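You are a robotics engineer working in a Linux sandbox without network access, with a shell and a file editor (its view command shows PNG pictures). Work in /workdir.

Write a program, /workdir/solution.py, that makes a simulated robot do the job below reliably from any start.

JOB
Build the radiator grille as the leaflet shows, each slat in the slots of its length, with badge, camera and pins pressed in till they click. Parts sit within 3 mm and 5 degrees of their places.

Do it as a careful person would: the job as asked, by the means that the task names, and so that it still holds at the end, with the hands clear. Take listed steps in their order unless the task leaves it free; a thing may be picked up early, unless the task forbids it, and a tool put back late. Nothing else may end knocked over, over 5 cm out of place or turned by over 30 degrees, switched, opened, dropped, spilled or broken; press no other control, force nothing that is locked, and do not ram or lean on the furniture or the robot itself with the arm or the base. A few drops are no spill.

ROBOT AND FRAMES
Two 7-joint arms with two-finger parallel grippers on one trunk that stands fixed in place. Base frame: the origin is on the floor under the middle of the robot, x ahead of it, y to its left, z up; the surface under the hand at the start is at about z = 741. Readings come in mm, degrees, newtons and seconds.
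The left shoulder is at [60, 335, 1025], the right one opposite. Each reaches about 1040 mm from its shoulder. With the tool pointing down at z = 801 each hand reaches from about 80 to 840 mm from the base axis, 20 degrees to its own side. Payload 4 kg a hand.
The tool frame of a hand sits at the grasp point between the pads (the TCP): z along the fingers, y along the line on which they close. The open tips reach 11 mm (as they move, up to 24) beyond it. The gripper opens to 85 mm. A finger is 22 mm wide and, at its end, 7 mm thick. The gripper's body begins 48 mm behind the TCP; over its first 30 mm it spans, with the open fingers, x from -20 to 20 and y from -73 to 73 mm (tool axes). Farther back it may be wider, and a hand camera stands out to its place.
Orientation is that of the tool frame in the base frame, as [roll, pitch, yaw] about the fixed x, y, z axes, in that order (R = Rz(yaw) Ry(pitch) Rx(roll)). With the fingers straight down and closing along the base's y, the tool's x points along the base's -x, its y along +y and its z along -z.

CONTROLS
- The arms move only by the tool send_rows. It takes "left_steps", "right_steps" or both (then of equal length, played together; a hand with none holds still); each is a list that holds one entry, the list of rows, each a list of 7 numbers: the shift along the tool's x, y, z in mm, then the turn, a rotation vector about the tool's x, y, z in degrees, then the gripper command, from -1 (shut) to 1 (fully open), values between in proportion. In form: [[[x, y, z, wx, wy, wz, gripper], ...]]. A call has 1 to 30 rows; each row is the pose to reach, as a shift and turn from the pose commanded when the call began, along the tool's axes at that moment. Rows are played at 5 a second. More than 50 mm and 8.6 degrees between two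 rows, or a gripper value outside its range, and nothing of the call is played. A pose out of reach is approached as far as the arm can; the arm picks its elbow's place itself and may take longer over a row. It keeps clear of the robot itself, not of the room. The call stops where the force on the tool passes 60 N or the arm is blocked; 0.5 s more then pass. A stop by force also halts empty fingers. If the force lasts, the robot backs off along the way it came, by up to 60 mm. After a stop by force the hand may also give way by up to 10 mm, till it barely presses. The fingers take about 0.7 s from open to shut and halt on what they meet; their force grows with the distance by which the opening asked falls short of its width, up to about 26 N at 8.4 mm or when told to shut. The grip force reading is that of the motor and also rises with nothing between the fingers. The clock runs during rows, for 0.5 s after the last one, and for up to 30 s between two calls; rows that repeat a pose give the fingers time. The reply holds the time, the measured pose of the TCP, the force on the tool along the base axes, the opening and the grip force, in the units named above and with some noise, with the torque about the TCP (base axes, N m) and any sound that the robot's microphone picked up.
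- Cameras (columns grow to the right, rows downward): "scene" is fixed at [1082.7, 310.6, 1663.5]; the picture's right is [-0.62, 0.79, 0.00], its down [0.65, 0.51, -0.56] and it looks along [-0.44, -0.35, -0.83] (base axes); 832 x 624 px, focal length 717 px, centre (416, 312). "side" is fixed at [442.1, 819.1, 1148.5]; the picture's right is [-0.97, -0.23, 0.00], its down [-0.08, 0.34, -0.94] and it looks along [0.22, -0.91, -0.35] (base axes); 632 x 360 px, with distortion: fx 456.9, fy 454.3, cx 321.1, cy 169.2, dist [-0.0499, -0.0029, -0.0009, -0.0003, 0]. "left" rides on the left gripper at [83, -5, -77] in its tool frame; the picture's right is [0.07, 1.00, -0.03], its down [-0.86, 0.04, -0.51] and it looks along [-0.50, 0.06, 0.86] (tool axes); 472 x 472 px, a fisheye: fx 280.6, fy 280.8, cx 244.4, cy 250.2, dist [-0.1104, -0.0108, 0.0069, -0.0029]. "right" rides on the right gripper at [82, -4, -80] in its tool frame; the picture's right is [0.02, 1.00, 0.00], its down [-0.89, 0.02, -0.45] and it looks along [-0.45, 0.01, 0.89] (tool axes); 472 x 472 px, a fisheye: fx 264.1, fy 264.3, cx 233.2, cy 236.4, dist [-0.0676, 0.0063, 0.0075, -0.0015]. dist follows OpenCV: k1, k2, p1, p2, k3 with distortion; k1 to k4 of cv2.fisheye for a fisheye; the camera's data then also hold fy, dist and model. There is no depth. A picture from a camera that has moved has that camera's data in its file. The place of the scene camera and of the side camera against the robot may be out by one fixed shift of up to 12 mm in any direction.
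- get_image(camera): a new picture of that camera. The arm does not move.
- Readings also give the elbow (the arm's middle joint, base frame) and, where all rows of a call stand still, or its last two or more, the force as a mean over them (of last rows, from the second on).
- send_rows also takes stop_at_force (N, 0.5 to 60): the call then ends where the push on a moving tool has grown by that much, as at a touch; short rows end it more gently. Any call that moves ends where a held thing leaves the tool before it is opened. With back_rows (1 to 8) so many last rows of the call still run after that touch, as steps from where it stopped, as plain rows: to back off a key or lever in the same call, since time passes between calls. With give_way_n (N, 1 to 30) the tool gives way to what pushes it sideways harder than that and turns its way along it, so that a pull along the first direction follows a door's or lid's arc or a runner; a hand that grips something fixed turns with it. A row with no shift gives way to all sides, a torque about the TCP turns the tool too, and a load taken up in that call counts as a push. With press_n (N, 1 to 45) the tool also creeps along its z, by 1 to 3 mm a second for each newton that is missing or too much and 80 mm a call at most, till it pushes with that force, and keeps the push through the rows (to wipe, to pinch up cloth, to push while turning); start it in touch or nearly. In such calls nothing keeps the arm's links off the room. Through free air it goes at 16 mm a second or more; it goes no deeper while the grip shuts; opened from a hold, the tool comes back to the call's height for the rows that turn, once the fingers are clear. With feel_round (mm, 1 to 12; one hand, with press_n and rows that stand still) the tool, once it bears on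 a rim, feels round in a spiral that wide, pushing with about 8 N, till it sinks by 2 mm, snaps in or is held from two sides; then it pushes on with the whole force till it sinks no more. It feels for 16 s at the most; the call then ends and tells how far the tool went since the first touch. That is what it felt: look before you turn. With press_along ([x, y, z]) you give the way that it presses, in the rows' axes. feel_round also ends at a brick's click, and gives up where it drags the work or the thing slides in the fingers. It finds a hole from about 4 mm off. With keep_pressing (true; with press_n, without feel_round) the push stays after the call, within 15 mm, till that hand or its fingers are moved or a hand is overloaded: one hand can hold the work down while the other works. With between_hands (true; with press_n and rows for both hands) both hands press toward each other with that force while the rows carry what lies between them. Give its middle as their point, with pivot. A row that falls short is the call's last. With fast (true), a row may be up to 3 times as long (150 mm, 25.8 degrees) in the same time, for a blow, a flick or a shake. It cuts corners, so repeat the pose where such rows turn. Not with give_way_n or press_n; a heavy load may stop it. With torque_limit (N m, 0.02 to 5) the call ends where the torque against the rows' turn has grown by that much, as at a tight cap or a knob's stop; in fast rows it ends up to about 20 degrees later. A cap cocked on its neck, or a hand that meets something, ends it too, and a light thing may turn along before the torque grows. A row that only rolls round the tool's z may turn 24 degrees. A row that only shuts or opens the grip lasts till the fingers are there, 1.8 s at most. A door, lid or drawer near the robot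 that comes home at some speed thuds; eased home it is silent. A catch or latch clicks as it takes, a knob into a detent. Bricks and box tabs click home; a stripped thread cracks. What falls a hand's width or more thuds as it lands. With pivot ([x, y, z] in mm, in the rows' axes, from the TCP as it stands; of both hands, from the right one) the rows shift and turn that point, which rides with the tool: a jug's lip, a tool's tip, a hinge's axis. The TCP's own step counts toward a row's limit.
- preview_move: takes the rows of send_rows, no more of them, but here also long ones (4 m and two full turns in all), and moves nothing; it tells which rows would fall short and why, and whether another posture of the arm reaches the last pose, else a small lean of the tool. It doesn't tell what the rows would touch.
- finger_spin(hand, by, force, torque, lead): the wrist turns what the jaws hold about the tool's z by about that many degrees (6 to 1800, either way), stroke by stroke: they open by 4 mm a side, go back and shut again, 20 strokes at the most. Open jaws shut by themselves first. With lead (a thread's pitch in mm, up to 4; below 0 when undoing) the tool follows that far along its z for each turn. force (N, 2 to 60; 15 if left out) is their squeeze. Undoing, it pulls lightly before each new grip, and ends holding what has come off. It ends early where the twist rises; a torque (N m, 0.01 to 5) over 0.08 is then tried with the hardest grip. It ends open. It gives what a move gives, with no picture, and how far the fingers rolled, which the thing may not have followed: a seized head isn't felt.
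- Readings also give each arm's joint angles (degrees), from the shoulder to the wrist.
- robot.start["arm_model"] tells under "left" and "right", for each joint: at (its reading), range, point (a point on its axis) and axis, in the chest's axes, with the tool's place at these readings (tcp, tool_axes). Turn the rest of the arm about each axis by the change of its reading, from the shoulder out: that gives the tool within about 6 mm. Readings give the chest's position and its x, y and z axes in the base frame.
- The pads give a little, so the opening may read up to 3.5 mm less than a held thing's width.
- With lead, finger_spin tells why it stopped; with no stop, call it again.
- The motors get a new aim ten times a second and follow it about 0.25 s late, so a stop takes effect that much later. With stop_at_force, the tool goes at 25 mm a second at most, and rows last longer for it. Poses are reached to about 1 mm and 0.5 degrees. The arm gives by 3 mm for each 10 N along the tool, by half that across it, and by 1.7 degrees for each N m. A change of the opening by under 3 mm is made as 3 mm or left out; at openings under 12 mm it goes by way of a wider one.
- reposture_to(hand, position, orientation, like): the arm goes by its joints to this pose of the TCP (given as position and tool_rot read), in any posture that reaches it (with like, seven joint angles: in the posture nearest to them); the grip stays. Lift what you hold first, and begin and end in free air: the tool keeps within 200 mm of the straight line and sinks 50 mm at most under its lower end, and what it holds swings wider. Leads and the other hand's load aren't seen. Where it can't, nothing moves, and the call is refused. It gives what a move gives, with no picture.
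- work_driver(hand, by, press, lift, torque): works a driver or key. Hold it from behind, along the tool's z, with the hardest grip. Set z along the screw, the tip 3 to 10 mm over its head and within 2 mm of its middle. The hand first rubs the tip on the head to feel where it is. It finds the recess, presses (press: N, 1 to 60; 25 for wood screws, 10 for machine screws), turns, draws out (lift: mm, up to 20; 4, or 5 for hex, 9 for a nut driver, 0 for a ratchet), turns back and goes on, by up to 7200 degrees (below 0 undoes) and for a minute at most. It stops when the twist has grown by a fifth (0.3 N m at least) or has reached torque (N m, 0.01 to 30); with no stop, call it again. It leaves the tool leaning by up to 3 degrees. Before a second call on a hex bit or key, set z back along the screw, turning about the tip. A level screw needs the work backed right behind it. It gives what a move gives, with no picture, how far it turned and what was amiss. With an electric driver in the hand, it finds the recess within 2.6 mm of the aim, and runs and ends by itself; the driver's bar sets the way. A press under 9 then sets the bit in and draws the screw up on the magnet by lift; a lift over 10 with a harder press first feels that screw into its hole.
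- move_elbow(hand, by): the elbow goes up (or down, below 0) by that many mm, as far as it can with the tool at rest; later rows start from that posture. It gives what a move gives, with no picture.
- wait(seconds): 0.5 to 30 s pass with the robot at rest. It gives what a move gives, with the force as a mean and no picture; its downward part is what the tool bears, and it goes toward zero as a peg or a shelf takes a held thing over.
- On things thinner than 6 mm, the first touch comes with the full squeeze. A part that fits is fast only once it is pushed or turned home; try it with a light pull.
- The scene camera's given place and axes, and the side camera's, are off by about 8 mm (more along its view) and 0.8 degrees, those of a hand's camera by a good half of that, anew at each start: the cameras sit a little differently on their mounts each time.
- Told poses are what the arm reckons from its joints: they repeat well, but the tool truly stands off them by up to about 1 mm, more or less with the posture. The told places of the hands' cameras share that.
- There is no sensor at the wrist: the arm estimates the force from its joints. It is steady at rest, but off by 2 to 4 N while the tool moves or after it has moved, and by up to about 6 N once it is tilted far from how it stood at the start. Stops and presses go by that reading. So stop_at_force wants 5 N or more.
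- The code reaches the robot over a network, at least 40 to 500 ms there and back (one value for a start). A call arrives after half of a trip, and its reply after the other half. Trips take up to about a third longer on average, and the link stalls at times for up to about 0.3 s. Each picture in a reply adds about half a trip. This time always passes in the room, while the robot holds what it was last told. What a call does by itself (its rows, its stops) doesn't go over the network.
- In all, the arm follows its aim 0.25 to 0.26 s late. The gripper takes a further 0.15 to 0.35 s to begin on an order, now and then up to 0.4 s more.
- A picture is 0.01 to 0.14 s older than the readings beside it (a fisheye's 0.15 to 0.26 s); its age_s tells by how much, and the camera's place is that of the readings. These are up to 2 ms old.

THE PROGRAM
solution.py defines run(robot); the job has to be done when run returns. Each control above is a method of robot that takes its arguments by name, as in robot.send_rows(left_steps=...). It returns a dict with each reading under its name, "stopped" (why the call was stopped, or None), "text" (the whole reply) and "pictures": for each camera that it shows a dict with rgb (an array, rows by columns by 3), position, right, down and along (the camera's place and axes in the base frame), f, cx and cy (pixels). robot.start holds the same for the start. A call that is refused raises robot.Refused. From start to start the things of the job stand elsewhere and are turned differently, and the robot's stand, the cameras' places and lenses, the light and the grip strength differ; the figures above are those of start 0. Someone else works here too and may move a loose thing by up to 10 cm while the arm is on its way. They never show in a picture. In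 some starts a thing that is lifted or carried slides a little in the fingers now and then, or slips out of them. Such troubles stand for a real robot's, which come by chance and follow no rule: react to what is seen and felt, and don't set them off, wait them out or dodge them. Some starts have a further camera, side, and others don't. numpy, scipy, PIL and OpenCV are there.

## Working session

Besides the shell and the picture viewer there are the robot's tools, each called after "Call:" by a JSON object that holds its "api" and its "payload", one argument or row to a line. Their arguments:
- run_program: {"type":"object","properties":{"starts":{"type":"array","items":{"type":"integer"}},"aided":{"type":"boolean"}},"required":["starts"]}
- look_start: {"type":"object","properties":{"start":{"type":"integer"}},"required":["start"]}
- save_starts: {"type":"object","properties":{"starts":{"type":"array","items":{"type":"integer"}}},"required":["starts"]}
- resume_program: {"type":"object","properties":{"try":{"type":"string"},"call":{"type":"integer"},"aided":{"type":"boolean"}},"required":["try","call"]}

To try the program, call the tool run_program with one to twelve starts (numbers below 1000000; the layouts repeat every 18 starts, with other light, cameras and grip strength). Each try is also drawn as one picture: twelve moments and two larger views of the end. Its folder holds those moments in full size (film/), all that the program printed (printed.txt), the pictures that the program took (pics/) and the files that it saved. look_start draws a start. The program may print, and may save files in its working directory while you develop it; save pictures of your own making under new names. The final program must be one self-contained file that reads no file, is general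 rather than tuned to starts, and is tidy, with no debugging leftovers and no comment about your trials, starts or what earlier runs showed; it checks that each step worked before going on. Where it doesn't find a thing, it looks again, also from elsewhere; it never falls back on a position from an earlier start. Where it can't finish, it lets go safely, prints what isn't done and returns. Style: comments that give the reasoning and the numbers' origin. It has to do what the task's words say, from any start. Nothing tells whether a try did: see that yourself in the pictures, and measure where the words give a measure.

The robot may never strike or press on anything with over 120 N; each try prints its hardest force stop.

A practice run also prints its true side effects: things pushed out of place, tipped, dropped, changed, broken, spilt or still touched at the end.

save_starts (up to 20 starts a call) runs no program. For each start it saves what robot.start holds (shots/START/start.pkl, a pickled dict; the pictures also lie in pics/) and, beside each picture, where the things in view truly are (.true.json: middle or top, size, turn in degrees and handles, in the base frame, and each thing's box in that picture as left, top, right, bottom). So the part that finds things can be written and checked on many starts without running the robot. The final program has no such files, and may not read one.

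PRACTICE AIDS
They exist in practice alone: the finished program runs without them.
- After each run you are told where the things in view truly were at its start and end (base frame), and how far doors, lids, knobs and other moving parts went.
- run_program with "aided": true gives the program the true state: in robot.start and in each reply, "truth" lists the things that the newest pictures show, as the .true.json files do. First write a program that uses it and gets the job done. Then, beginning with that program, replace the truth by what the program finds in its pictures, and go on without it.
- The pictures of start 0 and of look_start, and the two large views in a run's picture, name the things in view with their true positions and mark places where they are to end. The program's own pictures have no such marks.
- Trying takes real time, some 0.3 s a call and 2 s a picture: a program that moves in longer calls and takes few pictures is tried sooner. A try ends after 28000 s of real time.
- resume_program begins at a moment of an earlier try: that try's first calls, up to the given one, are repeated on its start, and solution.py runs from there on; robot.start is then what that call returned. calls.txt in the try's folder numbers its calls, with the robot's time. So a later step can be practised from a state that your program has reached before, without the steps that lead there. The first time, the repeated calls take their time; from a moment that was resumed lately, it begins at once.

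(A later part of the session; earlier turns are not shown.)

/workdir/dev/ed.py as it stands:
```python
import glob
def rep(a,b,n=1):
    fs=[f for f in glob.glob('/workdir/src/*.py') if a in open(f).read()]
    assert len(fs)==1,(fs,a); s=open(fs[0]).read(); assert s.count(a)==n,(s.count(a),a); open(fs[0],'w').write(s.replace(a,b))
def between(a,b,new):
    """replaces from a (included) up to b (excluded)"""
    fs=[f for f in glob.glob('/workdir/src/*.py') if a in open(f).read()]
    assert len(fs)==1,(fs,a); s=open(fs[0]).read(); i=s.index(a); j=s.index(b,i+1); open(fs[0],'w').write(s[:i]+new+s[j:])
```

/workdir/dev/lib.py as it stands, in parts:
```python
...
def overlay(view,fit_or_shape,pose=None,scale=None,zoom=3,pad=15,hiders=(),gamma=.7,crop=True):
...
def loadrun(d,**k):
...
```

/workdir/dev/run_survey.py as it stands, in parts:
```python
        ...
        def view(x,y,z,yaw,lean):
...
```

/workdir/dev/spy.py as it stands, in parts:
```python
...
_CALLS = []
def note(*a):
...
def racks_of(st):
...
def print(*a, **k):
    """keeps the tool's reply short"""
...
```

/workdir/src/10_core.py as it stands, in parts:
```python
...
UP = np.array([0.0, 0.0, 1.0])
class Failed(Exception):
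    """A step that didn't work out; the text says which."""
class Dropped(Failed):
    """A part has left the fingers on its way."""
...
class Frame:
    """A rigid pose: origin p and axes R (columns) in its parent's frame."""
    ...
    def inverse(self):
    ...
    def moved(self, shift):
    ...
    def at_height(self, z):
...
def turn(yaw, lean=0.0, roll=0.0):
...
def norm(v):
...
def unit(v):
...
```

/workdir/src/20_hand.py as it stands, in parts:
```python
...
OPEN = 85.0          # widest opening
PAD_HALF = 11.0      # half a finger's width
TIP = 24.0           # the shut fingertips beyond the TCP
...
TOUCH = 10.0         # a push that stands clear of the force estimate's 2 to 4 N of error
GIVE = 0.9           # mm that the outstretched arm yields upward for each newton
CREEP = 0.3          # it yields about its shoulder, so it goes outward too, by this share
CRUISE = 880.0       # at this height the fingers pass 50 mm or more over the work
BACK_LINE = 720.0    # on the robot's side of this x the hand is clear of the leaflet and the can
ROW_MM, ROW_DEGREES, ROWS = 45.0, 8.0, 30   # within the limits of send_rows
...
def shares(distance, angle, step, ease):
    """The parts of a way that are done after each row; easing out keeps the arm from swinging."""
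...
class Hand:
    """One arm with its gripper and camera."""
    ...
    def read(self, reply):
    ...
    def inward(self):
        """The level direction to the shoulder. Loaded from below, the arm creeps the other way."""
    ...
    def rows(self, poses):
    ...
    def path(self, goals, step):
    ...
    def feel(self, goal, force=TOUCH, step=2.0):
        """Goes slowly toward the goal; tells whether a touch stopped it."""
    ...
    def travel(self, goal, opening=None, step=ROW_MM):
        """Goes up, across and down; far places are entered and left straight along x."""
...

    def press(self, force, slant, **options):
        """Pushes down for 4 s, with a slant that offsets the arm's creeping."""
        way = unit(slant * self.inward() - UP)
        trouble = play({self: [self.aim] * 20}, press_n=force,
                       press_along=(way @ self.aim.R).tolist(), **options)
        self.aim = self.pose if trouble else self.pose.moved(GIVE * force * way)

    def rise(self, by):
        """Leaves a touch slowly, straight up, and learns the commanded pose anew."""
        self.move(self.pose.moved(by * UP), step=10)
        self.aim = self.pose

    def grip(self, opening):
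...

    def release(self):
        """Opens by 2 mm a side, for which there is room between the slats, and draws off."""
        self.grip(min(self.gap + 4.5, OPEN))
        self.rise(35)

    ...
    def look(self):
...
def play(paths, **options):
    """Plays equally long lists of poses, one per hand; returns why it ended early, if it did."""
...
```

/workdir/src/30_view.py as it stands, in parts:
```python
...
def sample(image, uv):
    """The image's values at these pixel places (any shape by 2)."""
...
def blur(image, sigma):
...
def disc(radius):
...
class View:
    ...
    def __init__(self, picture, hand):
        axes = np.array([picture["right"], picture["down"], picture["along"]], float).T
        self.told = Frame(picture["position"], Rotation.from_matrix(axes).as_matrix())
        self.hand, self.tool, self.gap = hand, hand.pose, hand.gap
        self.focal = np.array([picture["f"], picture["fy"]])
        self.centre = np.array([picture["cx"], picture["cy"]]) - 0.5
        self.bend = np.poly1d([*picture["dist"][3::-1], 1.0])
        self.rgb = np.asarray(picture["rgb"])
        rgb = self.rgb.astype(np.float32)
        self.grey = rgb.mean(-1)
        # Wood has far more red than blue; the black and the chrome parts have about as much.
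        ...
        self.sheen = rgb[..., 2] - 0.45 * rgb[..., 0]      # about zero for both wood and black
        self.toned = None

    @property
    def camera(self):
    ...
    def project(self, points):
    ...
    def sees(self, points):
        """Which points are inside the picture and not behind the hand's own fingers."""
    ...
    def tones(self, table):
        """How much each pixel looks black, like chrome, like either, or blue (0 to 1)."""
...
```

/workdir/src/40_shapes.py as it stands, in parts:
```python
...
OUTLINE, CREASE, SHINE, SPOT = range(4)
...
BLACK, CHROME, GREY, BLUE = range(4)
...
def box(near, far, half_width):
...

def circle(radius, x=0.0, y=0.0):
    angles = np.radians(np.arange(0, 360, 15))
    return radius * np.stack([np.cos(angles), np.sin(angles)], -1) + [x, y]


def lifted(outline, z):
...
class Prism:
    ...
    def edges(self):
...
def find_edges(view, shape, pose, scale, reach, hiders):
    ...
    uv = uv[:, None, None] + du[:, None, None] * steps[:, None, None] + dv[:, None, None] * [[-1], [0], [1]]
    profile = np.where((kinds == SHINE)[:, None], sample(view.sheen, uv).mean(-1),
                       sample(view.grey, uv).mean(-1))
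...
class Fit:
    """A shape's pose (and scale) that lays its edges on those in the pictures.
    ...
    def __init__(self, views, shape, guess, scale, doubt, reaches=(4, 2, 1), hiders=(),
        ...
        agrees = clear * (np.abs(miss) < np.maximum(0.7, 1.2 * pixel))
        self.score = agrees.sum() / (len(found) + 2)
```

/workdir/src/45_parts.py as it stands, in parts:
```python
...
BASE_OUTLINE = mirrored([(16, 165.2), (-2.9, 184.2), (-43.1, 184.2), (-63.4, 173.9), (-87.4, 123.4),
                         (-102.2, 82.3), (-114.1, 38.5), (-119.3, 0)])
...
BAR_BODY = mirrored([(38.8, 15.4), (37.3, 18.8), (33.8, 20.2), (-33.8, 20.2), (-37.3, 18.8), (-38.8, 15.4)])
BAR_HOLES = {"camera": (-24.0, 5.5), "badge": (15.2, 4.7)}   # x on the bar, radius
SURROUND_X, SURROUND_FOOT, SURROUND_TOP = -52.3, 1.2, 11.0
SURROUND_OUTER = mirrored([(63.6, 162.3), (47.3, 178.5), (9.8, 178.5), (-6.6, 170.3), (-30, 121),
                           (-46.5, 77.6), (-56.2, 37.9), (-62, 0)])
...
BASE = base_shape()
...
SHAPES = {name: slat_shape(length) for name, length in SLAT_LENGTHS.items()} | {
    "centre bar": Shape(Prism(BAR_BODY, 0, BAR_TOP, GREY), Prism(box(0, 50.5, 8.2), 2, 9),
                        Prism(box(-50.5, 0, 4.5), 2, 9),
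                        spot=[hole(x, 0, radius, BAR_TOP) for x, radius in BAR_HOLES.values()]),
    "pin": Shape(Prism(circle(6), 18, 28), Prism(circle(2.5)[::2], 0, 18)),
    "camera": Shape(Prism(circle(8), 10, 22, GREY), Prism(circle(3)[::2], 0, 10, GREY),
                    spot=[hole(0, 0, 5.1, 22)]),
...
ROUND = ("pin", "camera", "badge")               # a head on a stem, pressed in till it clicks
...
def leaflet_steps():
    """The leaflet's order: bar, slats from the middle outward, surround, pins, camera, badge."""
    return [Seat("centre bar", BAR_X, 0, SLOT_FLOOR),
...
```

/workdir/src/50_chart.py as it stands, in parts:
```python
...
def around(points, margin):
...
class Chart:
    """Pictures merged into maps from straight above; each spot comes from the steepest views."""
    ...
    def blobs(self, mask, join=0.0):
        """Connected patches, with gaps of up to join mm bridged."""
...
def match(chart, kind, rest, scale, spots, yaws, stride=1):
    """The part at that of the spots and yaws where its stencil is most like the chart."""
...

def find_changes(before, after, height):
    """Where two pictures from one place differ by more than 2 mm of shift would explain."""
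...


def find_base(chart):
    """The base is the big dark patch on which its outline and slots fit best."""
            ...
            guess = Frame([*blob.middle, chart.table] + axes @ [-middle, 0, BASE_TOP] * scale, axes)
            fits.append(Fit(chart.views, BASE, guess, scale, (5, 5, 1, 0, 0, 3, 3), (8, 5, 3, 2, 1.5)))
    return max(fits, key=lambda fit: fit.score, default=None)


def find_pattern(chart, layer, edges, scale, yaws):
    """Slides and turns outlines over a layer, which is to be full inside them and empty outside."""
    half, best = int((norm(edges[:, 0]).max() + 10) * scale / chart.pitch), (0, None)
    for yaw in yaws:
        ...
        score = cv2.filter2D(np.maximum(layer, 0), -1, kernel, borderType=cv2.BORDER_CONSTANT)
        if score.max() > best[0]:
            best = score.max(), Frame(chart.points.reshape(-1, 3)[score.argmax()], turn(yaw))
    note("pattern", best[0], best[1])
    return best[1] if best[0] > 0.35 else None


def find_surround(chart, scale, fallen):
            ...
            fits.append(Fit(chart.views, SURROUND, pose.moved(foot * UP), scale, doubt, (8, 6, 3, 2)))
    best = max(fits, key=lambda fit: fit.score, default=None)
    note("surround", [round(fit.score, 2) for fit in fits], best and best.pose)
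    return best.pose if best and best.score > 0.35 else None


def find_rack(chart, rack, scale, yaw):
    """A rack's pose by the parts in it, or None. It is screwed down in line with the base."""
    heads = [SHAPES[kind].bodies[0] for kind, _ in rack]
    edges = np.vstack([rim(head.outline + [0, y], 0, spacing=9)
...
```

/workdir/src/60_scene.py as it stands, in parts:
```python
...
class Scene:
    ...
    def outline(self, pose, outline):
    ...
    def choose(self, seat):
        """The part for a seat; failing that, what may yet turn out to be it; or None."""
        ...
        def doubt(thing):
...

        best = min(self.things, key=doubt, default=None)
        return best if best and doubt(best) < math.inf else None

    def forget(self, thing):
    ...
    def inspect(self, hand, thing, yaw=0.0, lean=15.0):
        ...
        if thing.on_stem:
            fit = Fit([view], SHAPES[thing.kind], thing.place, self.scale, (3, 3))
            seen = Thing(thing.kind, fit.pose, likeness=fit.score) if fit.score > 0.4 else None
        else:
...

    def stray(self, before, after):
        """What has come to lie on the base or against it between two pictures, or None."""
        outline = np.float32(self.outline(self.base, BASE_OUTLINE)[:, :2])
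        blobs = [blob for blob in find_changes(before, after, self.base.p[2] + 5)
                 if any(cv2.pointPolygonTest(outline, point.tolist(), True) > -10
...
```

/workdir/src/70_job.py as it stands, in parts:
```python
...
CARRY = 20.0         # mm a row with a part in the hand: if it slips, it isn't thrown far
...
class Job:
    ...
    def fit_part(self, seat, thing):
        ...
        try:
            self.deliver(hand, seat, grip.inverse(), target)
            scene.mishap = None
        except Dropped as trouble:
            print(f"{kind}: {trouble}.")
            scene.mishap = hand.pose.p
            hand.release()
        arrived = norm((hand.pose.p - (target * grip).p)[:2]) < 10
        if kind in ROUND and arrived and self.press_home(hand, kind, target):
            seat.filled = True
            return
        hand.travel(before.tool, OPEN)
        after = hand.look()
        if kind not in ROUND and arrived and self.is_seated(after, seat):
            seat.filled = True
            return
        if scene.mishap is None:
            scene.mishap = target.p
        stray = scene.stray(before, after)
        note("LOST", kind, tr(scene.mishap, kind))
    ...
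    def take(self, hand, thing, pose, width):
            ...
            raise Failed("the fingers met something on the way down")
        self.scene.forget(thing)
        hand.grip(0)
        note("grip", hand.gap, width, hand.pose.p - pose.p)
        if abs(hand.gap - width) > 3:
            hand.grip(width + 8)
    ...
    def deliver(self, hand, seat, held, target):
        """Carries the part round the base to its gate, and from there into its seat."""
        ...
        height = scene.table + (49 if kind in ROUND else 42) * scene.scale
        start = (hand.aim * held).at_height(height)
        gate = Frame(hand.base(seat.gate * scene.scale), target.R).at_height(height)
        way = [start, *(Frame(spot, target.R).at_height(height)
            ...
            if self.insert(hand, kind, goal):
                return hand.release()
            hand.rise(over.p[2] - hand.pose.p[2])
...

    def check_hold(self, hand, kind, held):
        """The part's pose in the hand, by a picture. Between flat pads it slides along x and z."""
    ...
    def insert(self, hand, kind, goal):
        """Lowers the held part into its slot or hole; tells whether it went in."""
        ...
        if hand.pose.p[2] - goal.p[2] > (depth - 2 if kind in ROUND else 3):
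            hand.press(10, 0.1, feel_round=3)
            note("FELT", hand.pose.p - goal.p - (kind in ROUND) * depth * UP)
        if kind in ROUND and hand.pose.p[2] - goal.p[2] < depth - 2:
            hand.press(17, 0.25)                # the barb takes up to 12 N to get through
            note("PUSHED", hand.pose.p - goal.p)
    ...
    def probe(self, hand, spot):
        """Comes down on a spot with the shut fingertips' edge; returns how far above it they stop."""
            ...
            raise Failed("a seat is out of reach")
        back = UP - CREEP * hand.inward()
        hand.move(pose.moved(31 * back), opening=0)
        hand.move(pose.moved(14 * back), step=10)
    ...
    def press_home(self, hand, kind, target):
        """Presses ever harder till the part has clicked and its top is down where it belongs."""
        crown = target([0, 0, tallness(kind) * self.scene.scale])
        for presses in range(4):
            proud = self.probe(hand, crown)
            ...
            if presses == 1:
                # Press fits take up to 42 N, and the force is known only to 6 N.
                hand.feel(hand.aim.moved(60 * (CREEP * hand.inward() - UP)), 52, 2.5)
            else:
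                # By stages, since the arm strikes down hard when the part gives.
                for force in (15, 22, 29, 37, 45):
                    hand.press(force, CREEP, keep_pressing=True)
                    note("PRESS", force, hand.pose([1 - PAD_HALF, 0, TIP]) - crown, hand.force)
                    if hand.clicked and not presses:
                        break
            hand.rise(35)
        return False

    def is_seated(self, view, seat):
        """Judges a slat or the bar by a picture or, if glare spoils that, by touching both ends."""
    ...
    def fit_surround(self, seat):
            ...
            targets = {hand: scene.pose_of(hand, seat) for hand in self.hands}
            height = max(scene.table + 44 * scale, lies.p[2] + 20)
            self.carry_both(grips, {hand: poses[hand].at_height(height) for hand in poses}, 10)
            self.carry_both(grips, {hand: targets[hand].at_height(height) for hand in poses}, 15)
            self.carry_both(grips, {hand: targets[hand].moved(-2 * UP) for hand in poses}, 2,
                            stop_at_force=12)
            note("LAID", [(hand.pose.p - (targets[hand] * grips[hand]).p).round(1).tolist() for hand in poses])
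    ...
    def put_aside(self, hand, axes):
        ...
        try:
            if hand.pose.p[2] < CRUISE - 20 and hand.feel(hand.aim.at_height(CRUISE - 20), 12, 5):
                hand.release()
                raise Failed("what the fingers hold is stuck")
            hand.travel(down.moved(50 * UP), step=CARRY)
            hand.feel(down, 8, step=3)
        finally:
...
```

View /workdir/runs/024_start35/film.png

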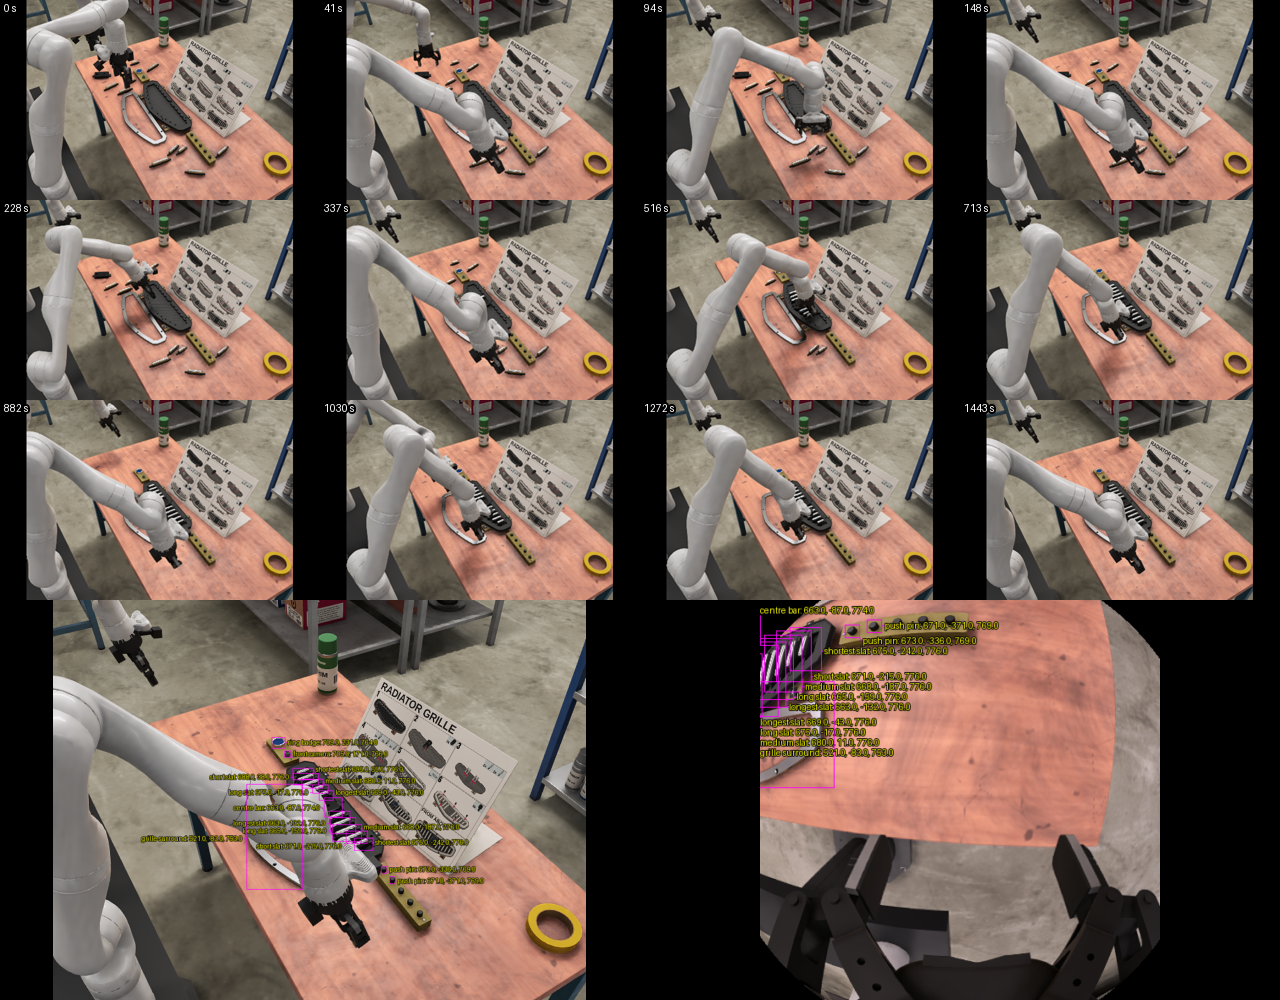

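```bash
cd /workdir
cat > /tmp/t.py <<'EOF'
import sys; sys.path.insert(0,'dev')
from lib import *
import re
for f in sorted(glob.glob('runs/02[34]*/notes.txt')+glob.glob('runs/019*/notes.txt')):
    for l in open(f):
        if ' HOLD ' in l and "('" in l:
            n=[float(x) for x in re.findall(r'-?\d+\.?\d*',l)]
            g=np.array(n[12:15]); t=np.array(n[15:18])
            if norm((g-t)[:2])<15 and (abs(n[20]-g[2])>2.6 or n[19]>1): print(f[5:16],l.strip()[:200])
r,H,V,st=loadrun('024_start28',only=[447,446,445]); S=st['S']; print(list(V)[-3:])
v=V[max(V)]; p=racks_of(st)[1]; g=Frame(p(np.multiply([0,-27.8,5],S)),st['rough'][1])
f=Fit([v],SHAPES['camera'],g,S,(3,3)); print(f.pose.p,f.score)
Image.fromarray(overlay(v,SHAPES['camera'],f.pose,S,zoom=8,pad=20,gamma=1)).save('v/a.png')
EOF
python /tmp/t.py; grep -E "^\[(31[0-3]|16[0-4]|15[4-9])\]" runs/024_start29/notes.txt | cut -c1-150
```

```text
019_start1/ [359] HOLD <[-0.09, 0.16, 0.02] -0.00> 0.82 <[-0.59, 0.15, 0.14] -0.00> -0.89 0.85 [599.19, 90.53, 800.53] ('push pin', [599.0, 91.0, 815.0], -85.0, 2, 799.0)
023_start2/ [158] HOLD <[0.08, -0.35, -0.0] 0.05> 0.76 <[0.32, -0.33, 0.02] 0.07> 0 0.76 [577.47, -100.86, 791.87] ('longest slat', [578.0, -100.0, 803.0], -89.0, 2, 791.0)
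024_start29 [151] HOLD <[-0.01, 0.46, -0.0] 0.11> 0.37 <[1.76, 0.61, -0.62] 0.11> 0 0.4 [564.98, -150.66, 798.1] ('long slat', [564.0, -150.0, 797.0], -92.0, 2, 781.0)
024_start29 [271] HOLD <[-0.03, 0.19, -0.01] 0.03> 0.9 <[-0.15, 0.15, -0.82] 0.02> 0 0.9 [623.77, 86.11, 797.92] ('shortest slat', [623.0, 86.0, 807.0], -93.0, 1, 793.0)
024_start30 [168] HOLD <[0.04, -0.29, -0.01] -0.08> 0.78 <[0.71, -0.34, -1.56] -0.07> 0 0.92 [584.98, 42.18, 786.72] ('medium slat', [586.0, 42.0, 796.0], -89.0, 2, 782.0)
024_start30 [402] HOLD <[0.1, -0.26, -0.02] -0.07> 0.87 <[0.35, -0.26, -1.12] -0.07> 0 0.89 [584.86, 41.67, 786.84] ('medium slat', [585.0, 42.0, 797.0], -89.0, 1, 784.0)
024_start30 [722] HOLD <[0.1, -0.28, -0.02] -0.05> 0.89 <[0.26, -0.27, -1.14] -0.04> 0 0.91 [584.3, 41.45, 786.69] ('medium slat', [585.0, 42.0, 797.0], -89.0, 1, 784.0)
[51, 445, 447]
[718.78 185.81 745.87] 0.2684416502597742
[154]   reply stopped in row 8 (left hand): touch 
[154] INSERT [-0.16, 0.25, 12.91]
[155]   reply  {'the left tool went since the first touch': [0.2, 0.2, -0.1]}
[155] FELT [0.04, 0.45, 12.81]
[158]   reply stopped in row 7 (left hand): touch 
[158] INSERT [-1.56, -0.25, 15.51]
[159]   reply stopped in row 20 (left hand): it sank and bears again, or is held from two sides {'the left tool went since the first touch': [-0.4, 1.
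[159] FELT [-1.46, 0.95, 12.71]
[162]   reply stopped in row 8 (left hand): touch 
[162] INSERT [-0.26, -0.55, 12.51]
[163]   reply stopped in row 20 (left hand): it sank and bears again, or is held from two sides {'the left tool went since the first touch': [0.4, 0.5
[163] FELT [-0.36, 0.55, 12.51]
[164] PRINT long slat: it doesn't go into its seat; trying again.
[310]   reply stopped in row 17 (left hand): touch 
[313] PRINT surround: it slipped out of the fingers; trying again.
```

View /workdir/v/a.png

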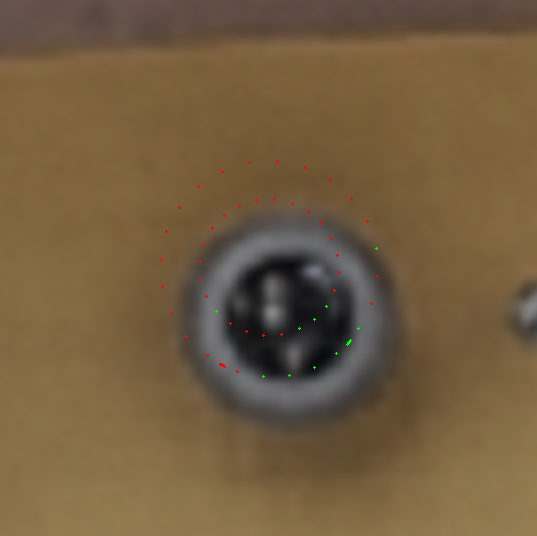

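```bash
cd /workdir && cat > /tmp/t.py <<'EOF'
import sys; sys.path.insert(0,'dev')
from lib import *
import re,collections
R=collections.defaultdict(list)
for f in sorted(glob.glob('runs/024*/notes.txt')):
    d=f.split('/')[1]; todo=[]; cam=[]
    for l in open(f):
        c=int(re.match(r'\[(\d+)',l)[1]) if l[0]=='[' else 0
        if ' SIGHT ' in l: kind=re.split(' left| right',l.split('SIGHT ')[1])[0]
        if 'SIGHT camera' in l: cam.append(c+2)
        if ' HOLD ' in l and c<730:
            n=[float(x) for x in re.findall(r'-?\d+\.?\d*',l)]; todo.append((c,kind,n))
    r,H,V,st=loadrun(d,only=[t[0] for t in todo]+cam); S=st['S']
    for c in cam[:1]:
        if c not in V: continue
        v=V[c]; g=Frame(racks_of(st)[1](np.multiply([0,-27.8,5],S)),st['rough'][1]); out=[]; grey=v.grey
        for im in (grey,v.rgb[...,0].astype(np.float32),2*v.rgb[...,0].astype(np.float32)-v.rgb[...,2]):
            v.grey=im
            b=max((Fit([v],SHAPES['camera'],g.moved([x,y,0]),S,(3,3),(2.5,1.5,1)) for x in(-3,0,3) for y in(-3,0,3)),key=lambda f:f.score); out+=[*(b.pose.p-g.p)[:2],b.score]
        print(d,np.array(out)); v.grey=grey
    for c,kind,n in todo:
        v=V[c]; g=Frame(n[12:15],H[v.hand.name].base.R); t=np.array(n[15:18])
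        if norm((g.p-t)[:2])>8: continue
        a=Fit([v],SHAPES[kind],g,S,(.3,.5,.2,0,0,.3),(1.5,1))
        b=max((Fit([v],SHAPES[kind],g.moved(-z*UP),S,(.2,.5,5,0,0,.3),(2,1.5,1)) for z in (0,6,12)),key=lambda f:f.score)
        h={'bar':9.3,'slat':11.7,'pin':14,'camera':11.2,'badge':9}[kind.split()[-1]]
        R[kind.split()[-1]].append((t[2]-h*S-g.p[2],(b.pose.p-g.p)[2],a.score,b.score,c,int(d[9:])))
for k,A in R.items():
    A=np.array(A); ok=np.abs(A[:,0])<1.8; print(k,len(A),'true',A[ok,0].mean(),A[ok,0].std(),'est',A[ok,1].mean(),A[ok,1].std()); print(A[~ok|(np.abs(A[:,1])>3)])
EOF
python /tmp/t.py
```

```text
024_start16 [ 0.32 -0.72  0.77  0.32 -0.8   0.94  0.36 -0.77  0.96]
024_start18 [0.17 0.9  0.93 0.13 0.9  0.96 0.15 0.9  0.96]
024_start19 [-1.24  0.4   0.64 -1.19  0.46  0.81 -1.2   0.47  0.94]
024_start24 [1.04 1.18 0.81 0.99 1.12 0.93 0.99 1.1  0.94]
024_start27 [0.77 0.04 0.88 0.76 0.02 0.96 0.78 0.03 0.96]
024_start28 [-1.2   0.01  0.64 -1.27  0.04  0.82 -1.34 -0.03  0.96]
024_start29 [-0.99 -0.49  0.9  -1.09 -0.67  0.95 -1.03 -0.52  0.97]
024_start31 [ 0.58 -0.47  0.71  0.51 -0.5   0.83  0.49 -0.54  0.95]
024_start32 [0.5  0.84 0.73 0.71 0.88 0.92 0.64 0.81 0.96]
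024_start8 [0.34 0.25 0.64 0.38 0.29 0.84 0.42 0.34 0.94]
bar 12 true -0.4738652249540394 0.4529643195535773 est -1.2855515579324315 0.5660363231647924
[]
slat 132 true -0.3026764510162632 0.4861519561703934 est -2.7479929131491048 2.438177237772345
[[ -0.14  -7.24   0.85   0.87 115.    16.  ]
 [  0.06  -3.55   0.82   0.82 178.    16.  ]
 [ -0.86 -10.59   0.74   0.76 114.    18.  ]
 [  0.16  -6.61   0.95   0.94 132.    18.  ]
 [  0.27  -5.04   0.76   0.78 114.    19.  ]
 [ -0.17  -9.55   0.74   0.76 131.    19.  ]
 [ -0.45  -5.52   0.87   0.83 149.    19.  ]
 [ -0.85  -3.25   0.71   0.71 185.    19.  ]
 [ -0.7   -5.41   0.88   0.9  255.    19.  ]
 [ -0.36  -6.73   0.74   0.74 115.    24.  ]
 [  0.11  -7.98   0.85   0.88  97.    28.  ]
 [ -0.46  -3.53   0.83   0.84 151.    28.  ]
 [ -0.37  -3.49   0.66   0.66 169.    28.  ]
 [  0.14  -3.69   0.88   0.9  187.    28.  ]
 [ -0.86  -3.15   0.78   0.79 115.    29.  ]
 [-14.69 -11.59   0.37   0.66 151.    29.  ]
 [ -0.63  -6.75   0.7    0.75 183.    29.  ]
 [ -0.38  -4.12   0.8    0.81 235.    29.  ]
 [ -4.51  -3.01   0.9    0.93 271.    29.  ]
 [ -0.36  -3.09   0.88   0.9   97.    30.  ]
 [ -0.4   -8.66   0.93   0.92 133.    30.  ]
 [ -3.32  -5.95   0.81   0.93 168.    30.  ]
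 [ -0.03  -6.12   0.94   0.94 266.    30.  ]
 [ -2.44  -5.48   0.88   0.93 402.    30.  ]
 [  0.2   -4.7    0.93   0.93 466.    30.  ]
 [  0.68  -5.27   0.94   0.94 498.    30.  ]
 [  0.28  -3.25   0.92   0.94 530.    30.  ]
 [  0.21  -4.92   0.92   0.92 562.    30.  ]
 [  0.6   -3.52   0.92   0.93 626.    30.  ]
 [  0.67  -5.05   0.89   0.94 690.    30.  ]
 [ -2.29  -4.8    0.88   0.93 722.    30.  ]
 [ -0.93  -6.21   0.84   0.88 115.    31.  ]
 [ -0.13  -5.26   0.88   0.87 134.    31.  ]
 [ -0.5   -7.78   0.9    0.88 152.    31.  ]
 [ -0.31  -4.74   0.77   0.81 207.    31.  ]
 [  0.    -8.84   0.83   0.8  115.    32.  ]
 [ -0.28  -5.45   0.59   0.6  185.    32.  ]
 [ -0.09  -9.41   0.68   0.67 220.    32.  ]
 [ -0.77  -5.71   0.79   0.8  239.    32.  ]
 [ -0.81  -5.38   0.89   0.92 145.    35.  ]
 [ -1.02  -3.21   0.87   0.88 164.    35.  ]
 [ -1.19  -3.23   0.76   0.78 181.    35.  ]
 [ -0.69  -3.66   0.65   0.67 198.    35.  ]
 [ -0.62  -3.38   0.81   0.82 115.     8.  ]
 [  0.2   -5.49   0.81   0.82 133.     8.  ]
 [ -0.65  -8.23   0.73   0.75 151.     8.  ]
 [  0.45  -3.32   0.8    0.79 168.     8.  ]
 [ -0.43  -6.71   0.67   0.71 229.     8.  ]
 [  0.23  -3.1    0.9    0.94 264.     8.  ]]
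pin 20 true 0.24079116147478885 0.3372764579648029 est 0.7695083145429635 0.8452310835938366
[]
camera 10 true 0.09103292917985754 0.22611780745499813 est 0.8806082897758983 0.7938088884649775
[]
badge 10 true 0.7460086038052054 0.36145024089227495 est 1.2521728539496393 2.642726284262234
[[  0.91  -4.09   0.82   0.83 428.    24.  ]
 [  0.05   5.61   0.5    0.82 531.    29.  ]
 [  0.96   4.67   0.41   0.73 422.    31.  ]]
```

```bash
cd /workdir && cat > /tmp/t.py <<'EOF'
import sys; sys.path.insert(0,'dev')
from lib import *
import re,collections
R=collections.defaultdict(list)
for f in sorted(glob.glob('runs/024*/notes.txt')):
    d=f.split('/')[1]; todo=[]
    for l in open(f):
        c=int(re.match(r'\[(\d+)',l)[1]) if l[0]=='[' else 0
        if ' SIGHT ' in l:
            kind=re.split(' left| right',l.split('SIGHT ')[1])[0]
            if 'slat' in kind and c<300: todo.append((c,'base',None,'SIGHT'))
        m=re.search(r'INSPECT .* -> (.*) \(0, 0\) <\[(.*)\] (\S+)>',l)
        if m and c<500 and m[1]!='None': todo.append((c,m[1],Frame(eval(m[2]),turn(float(m[3]))),'INSPECT'))
        if ' HOLD ' in l and c<500:
            n=[float(x) for x in re.findall(r'-?\d+\.?\d*',l)]; todo.append((c,kind,n[12:15],'HOLD'))
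    r,H,V,st=loadrun(d,only=[t[0] for t in todo]); S=st['S']
    for c,kind,g,tag in todo:
        v=V[c]; g=v.hand.base if g is None else Frame(g,v.hand.base.R) if tag=='HOLD' else g; out=[]; grey=v.grey
        for im in (grey,2*v.rgb[...,0].astype(np.float32)-v.rgb[...,2]):
            v.grey=im; out.append(Fit([v],SHAPES.get(kind,BASE),g,S,(1,1,0,0,0,1),(2,1,1)))
        v.grey=grey; e=out[0].pose.inverse()*out[1].pose
        R[tag,kind.split()[-1]].append([*e.p[:2],out[0].score,out[1].score])
for k,A in sorted(R.items()): A=np.array(A); print(k,len(A),A.mean(0),A.std(0)[:2],A.min(0)[2:])
EOF
python /tmp/t.py
```

```text
('HOLD', 'badge') 8 [-0.25  0.26  0.72  0.69] [0.14 0.21] [0.64 0.59]
('HOLD', 'bar') 12 [-0.01  0.01  0.82  0.85] [0.04 0.03] [0.73 0.73]
('HOLD', 'camera') 9 [-0.02 -0.02  0.77  0.79] [0.02 0.04] [0.68 0.68]
('HOLD', 'pin') 50 [-0.03 -0.    0.84  0.84] [0.02 0.01] [0.71 0.71]
('HOLD', 'slat') 125 [-0.05  0.    0.84  0.89] [0.2  0.02] [0.51 0.52]
('INSPECT', 'badge') 8 [ 0.06 -0.02  0.83  0.9 ] [0.03 0.04] [0.76 0.82]
('INSPECT', 'bar') 12 [ 0.01 -0.    0.95  0.95] [0.03 0.01] [0.91 0.93]
('INSPECT', 'camera') 11 [ 0.06 -0.    0.74  0.94] [0.06 0.06] [0.57 0.85]
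('INSPECT', 'pin') 50 [ 0.   -0.    0.93  0.93] [0.03 0.02] [0.92 0.92]
('INSPECT', 'slat') 138 [-0.   -0.    0.91  0.92] [0.02 0.01] [0.77 0.77]
('SIGHT', 'base') 119 [-0.    0.02  0.75  0.76] [0.05 0.04] [0.6  0.62]
```

```bash
cd /workdir && cat > /tmp/p.py <<'EOF'
import sys; sys.path.insert(0,'dev')
from ed import *
rep('''        self.toned = None

    @property''','''        self.ruddy = 2 * rgb[..., 0] - rgb[..., 2]         # higher for wood than for grey or black
        self.toned = None

    @property''')
between("    profile = np.where((kinds == SHINE)","    fall = ",'''    profile = np.choose(kinds[:, None], [sample(image, uv).mean(-1) for image in
                                         (view.ruddy, view.grey, view.sheen, view.grey)])
''')
rep('''            fit = Fit([view], SHAPES[thing.kind], thing.place, self.scale, (3, 3))
''','''            fit = best(Fit([view], SHAPES[thing.kind], thing.place.moved([x, y, 0]), self.scale,
                           (3, 3), (2.5, 1.5, 1)) for x in (-3, 0, 3) for y in (-3, 0, 3))
''')
rep('''        self.score = agrees.sum() / (len(found) + 2)
''','''        self.score = agrees.sum() / (len(found) + 2)


def best(fits):
    return max(fits, key=lambda fit: fit.score, default=None)
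''')
rep('''(8, 5, 3, 2, 1.5)))
    return max(fits, key=lambda fit: fit.score, default=None)''','''(8, 5, 3, 2, 1.5)))
    return best(fits)''')
between("    best = max(fits, key=lambda fit: fit.score, default=None)\n    note","\n\ndef find_rack",'''    fit = best(fits)
    note("surround", [round(fit.score, 2) for fit in fits], fit and fit.pose)
    return fit.pose if fit and fit.score > 0.35 else None
''')
rep("half, best = int(","half, peak = int(")
rep('''        if score.max() > best[0]:
            best = score.max()''','''        if score.max() > peak[0]:
            peak = score.max()''')
rep('''    note("pattern", best[0], best[1])
    return best[1] if best[0] > 0.35 else None''','''    return peak[1] if peak[0] > 0.35 else None''')
rep('''        best = min(self.things, key=doubt, default=None)
        return best if best and doubt(best) < math.inf else None''','''        return min((thing for thing in self.things if doubt(thing) < math.inf), key=doubt, default=None)''')
rep('''BAR_HOLES = {"camera": (-24.0, 5.5), "badge": (15.2, 4.7)}''','''BAR_HOLES = {"badge": (15.2, 4.7), "camera": (-24.0, 5.5)}''')
rep('''surround, pins, camera, badge."""''','''surround, pins, badge and camera."""''')
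# pressing by rows
between("    def press(self, force","    def rise",'''    def downward(self):
        """The way to push straight down: slanted so as to offset the arm's creeping."""
        return CREEP * self.inward() - UP

    def push(self, force):
        """Pushes down till the force has grown by so much, and eases off."""
        depth = 15 + 1.3 * force               # the outstretched arm yields 1.3 mm a newton
        self.feel(self.aim.moved(depth * self.downward()), force, max(2, depth / (ROWS - 2)))

    def feel_round(self):
        """Searches 3 mm round the spot for where the held part sinks in."""
        way = unit(0.1 * self.inward() - UP)
        if not play({self: [self.aim] * 20}, press_n=TOUCH, feel_round=3,
                    press_along=(way @ self.aim.R).tolist()):
            self.push(6)                       # after a touch the commanded pose is known again

''')
rep('''GIVE = 0.9           # mm that the outstretched arm yields upward for each newton
CREEP = 0.3          # it yields about its shoulder, so it goes outward too, by this share
''','''CREEP = 0.3          # pushed up, the arm yields about its shoulder: outward too, by this share
''')
rep('''    def release(self):
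        """Opens by 2 mm a side, for which there is room between the slats, and draws off."""
        self.grip(min(self.gap + 4.5, OPEN))''','''    def release(self, by=4.5):
        """Opens, by no more than there is room for between the slats, and draws off."""
        self.grip(min(self.gap + by, OPEN))''')
rep("            hand.press(10, 0.1, feel_round=3)","            hand.feel_round()")
rep("            hand.press(17, 0.25)                # the","            hand.push(17)                       # the")
rep("                return hand.release()","                return hand.release(9 if kind in ROUND else 4.5)")
rep("        back = UP - CREEP * hand.inward()\n","        back = -hand.downward()\n")
between("        for presses in range(4):","    def is_seated",'''        # Press fits take up to 42 N, and the force is known only to 6 N.
        for force in (28, 40, 51, 51, None):
            proud = self.probe(hand, crown)
            # If no click was heard, it has to have borne the hardest push.
            home = abs(proud) < (3.5 if hand.clicked else 0 if force else 1.5)
            if home or not force or not -3.5 < proud < 17:
                hand.rise(35)
                return home
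            hand.push(force)
            note("PRESS", force, hand.pose([1 - PAD_HALF, 0, TIP]) - crown, hand.force)
            hand.rise(35)

''')
# seat check and sliding out
between("        try:\n            self.deliver(hand","        stray = scene.stray",'''        try:
            self.deliver(hand, seat, grip.inverse(), target)
            scene.mishap, arrived = target.p, True
        except Dropped as trouble:
            print(f"{kind}: {trouble}.")
            scene.mishap = hand.pose.p
            arrived = norm((hand.pose.p - (target * grip).p)[:2]) < 25
            hand.release()
        if kind in ROUND and arrived and self.press_home(hand, kind, target):
            seat.filled = True
            return
        hand.travel(before.tool, OPEN)
        after = hand.look()
        if kind not in ROUND and arrived and self.is_seated(after, seat):
            seat.filled = True
            return
''')
rep('''        start = (hand.aim * held).at_height(height)
''','''        self.draw_clear([hand], (hand.aim * held)(SHAPES[kind].edges[:, 0] * scene.scale))
        start = (hand.aim * held).at_height(height)
''')
rep('''    def check_hold(self''','''    def draw_clear(self, hands, outline):
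        """Slides what the hands hold out from under the base's edge, which overhangs the table."""
        ways = lifted(circle(1, step=3), 0)
        base = self.scene.outline(self.scene.base, BASE_OUTLINE)
        overlaps = (base @ ways.T).max(0) + 4 - (outline @ ways.T).min(0)
        if overlaps.min() > 0:
            shift = overlaps.min() * ways[overlaps.argmin()]
            note("DRAW", shift)
            play({hand: [hand.aim.moved(share * shift) for share in shares(norm(shift), 0, 5, False)]
                  for hand in hands})

    def check_hold(self''')
rep('''def circle(radius, x=0.0, y=0.0):
    angles = np.radians(np.arange(0, 360, 15))''','''def circle(radius, x=0.0, y=0.0, step=15):
    angles = np.radians(np.arange(0, 360, step))''')
rep('circle(2.5)[::2]','circle(2.5, step=30)')
rep('circle(3)[::2]','circle(3, step=30)',2)
rep('''            height = max(scene.table + 44 * scale, lies.p[2] + 20)
''','''            height = max(scene.table + 44 * scale, lies.p[2] + 20)
            if lies.p[2] < scene.table + 5:
                self.draw_clear(self.hands, scene.outline(lies, SURROUND_OUTER))
                poses = {hand: hand.aim * grips[hand].inverse() for hand in self.hands}
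''')
EOF
python /tmp/p.py && python dev/build.py; grep -E "^\[(29[89]|30[0-9])\]" runs/024_start29/notes.txt | cut -c1-150;  python dev/calls.py 024_start29 307-310 | cut -c1-190
```

```text
1795 lines
[300] SUR <[521.34, -75.67, 748.94] -6.05> 0.82 ('grille surround', [521.0, -76.0, 755.0], -96.0, 0, 749.0)
[302] SUR <[520.85, -75.85, 748.94] -6.23> 0.8 ('grille surround', [521.0, -76.0, 755.0], -96.0, 0, 749.0)
[309]   reply stopped in row 13 (right hand): the held thing left the tool 
307 left 3 {} t 664.6 [566.1, 119.0, 777.6] [179.8, -15.0, -6.2] F [0.6, -0.2, 0.3] T [0.89, 0.2, 0.27] gap 21.8 
307 right 3 {} t 664.6 [523.6, -275.3, 778.5] [179.8, -14.9, -6.0] F [0.7, -2.8, -0.9] T [-0.16, 0.02, -0.28] gap 21.8 
308 left 8 {} t 666.9 [566.0, 119.1, 829.1] [180.0, -15.0, -6.3] F [0.1, -0.7, -3.3] T [-0.04, 0.06, -0.25] gap 21.8 
308 right 8 {} t 666.9 [523.4, -275.1, 828.6] [179.9, -14.9, -6.0] F [0.6, -1.2, -1.1] T [0.31, 0.01, 0.22] gap 21.8 
309 left 16 {} t 669.9 [717.0, 117.6, 829.4] [-179.7, -14.9, -2.8] F [0.1, -1.7, -2.3] T [0.7, 0.12, 0.06] gap 21.8 stopped in row 13 (right hand): the held
309 right 16 {} t 669.9 [697.3, -278.6, 828.7] [-180.0, -15.0, -2.9] F [1.1, -0.5, -1.0] T [0.05, 0.0, 0.1] gap 0.0 stopped in row 13 (right hand): the held
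310 left 29 {'stop_at_force': 10.0} t 673.8 [719.0, 116.6, 807.4] [179.5, -14.5, -2.3] F [2.8, -1.8, 0.5] T [0.61, 0.26, -0.02] gap 21.8 stopped in row 17 (left hand): the force
```

```bash
cd /workdir && sed -i 's/def best(fits)/def best_fit(fits)/; s/ best(fits)/ best_fit(fits)/; s/= best(Fit/= best_fit(Fit/' src/*.py && cat > /tmp/p.py <<'EOF'
import sys; sys.path.insert(0,'dev')
from ed import *
between("def find_changes","def find_base",'''def find_changes(before, after, table, height, on_chrome):
    """Where two pictures from one place differ by more than 2 mm of shift would explain."""
    chart = Chart([], height, around([after.camera.p], 170), 1)
    seen = before.sees(chart.points) & after.sees(chart.points)
    old, new = (np.log(sample(blur(view.grey, 0.8), view.project(chart.points)) + 15)
                for view in (before, after))
    new -= np.median((new - old)[seen])
    change = np.maximum(new - cv2.dilate(old, disc(2)), cv2.erode(old, disc(2)) - new)
    if not on_chrome:          # a seated slat changes too, as it mirrors its new neighbour
        chrome = sample(before.tones(table)[CHROME], before.project(chart.points))
        seen &= cv2.dilate(chrome, disc(3)) < 0.5
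    return chart.blobs((change > 0.22) & seen, 8 if on_chrome else 18)


''')
rep("def stray(self, before, after):","def stray(self, before, after, kind):")
rep("find_changes(before, after, self.base.p[2] + 5)","find_changes(before, after, self.table, self.base.p[2] + 10, kind in ROUND)")
rep("scene.stray(before, after)","scene.stray(before, after, kind)")
between("        try:\n            if hand.pose.p[2] < CRUISE - 20 and","            hand.feel(down, 8",'''        try:
            # Low and clear of the grille, in case it falls again.
            high = hand.aim.at_height(max(hand.pose.p[2] + 15, scene.table + TIP + 70 * scene.scale))
            if hand.feel(high, 12, 5):
                hand.release()
                raise Failed("what the fingers hold is stuck")
            back = high.moved([min(0, scene.base.p[0] - 190 - high.p[0]), 0, 0])
            hand.move(back, down.at_height(high.p[2]), down.moved(40 * UP), step=CARRY)
''')
rep('''                scene.forget(thing)
                by = np.clip''','''                scene.forget(thing)
                if hand.pose.p[2] < pose.p[2] + 8:
                    self.draw_clear([hand], hand.pose(lifted(box(-55, 55, 10), TIP)))
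                by = np.clip''')
EOF
python /tmp/p.py; cat > dev/chaos.py <<'EOF'

# ---- drops parts on purpose, at a random moment of their way ----
import random as _random
P_DROP, KINDS, SEED = 0.3, None, 1
_rng = _random.Random(); _arm = {}; _done = set()
_deliver, _move = Job.deliver, Hand.move
def deliver(self, hand, seat, held, target):
    if not _done: _rng.seed(SEED + int(self.robot.start['left_position'][0] * 10))
    if seat not in _done and (not KINDS or seat.kind.split()[-1] in KINDS) and _rng.random() < P_DROP:
        _arm['left'] = _rng.uniform(0, 150 + 1.3 * norm(target.p - hand.pose.p)); _arm['kind'] = seat.kind
    _done.add(seat)
    try: return _deliver(self, hand, seat, held, target)
    finally: _arm.clear()
def move(self, *goals, opening=None, step=ROW_MM):
    if _arm and self.holds:
        poses = self.path(goals, step); last = self.aim
        for i, p in enumerate(poses):
            _arm['left'] -= norm((p.p - last.p) * [1, 1, 3]); last = p
            if _arm['left'] < 0:
                kind = _arm['kind']; _arm.clear()
                if i > 24: play({self: poses[:i - 20]}); poses = poses[i - 20:]; i = 20
                ps = (poses + [poses[-1]] * 3)[:i + 3]; rows = self.rows(ps)
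                for r in rows[max(i - 1, 0):]: r[6] = 2 * (self.gap + 8) / OPEN - 1
                self.read(self.robot.send_rows(**{self.name + '_steps': [rows]})); self.aim = self.pose; self.holds = False
                self.opening = self.gap
                T = _CALLS[-1][2].get('truth') or []
                note('CHAOS', kind, self.pose.p, [(t['centre'], t['yaw'], t['tilt']) for t in (T['things'] if isinstance(T, dict) else T) if kind in t['name'] and norm(t['centre'] - self.pose.p) < 150])
                raise Dropped('chaos')
    return _move(self, *goals, opening=opening, step=step)
Job.deliver, Hand.move = deliver, move
EOF
python dev/build.py dev/chaos.py
```

```text
1833 lines
```

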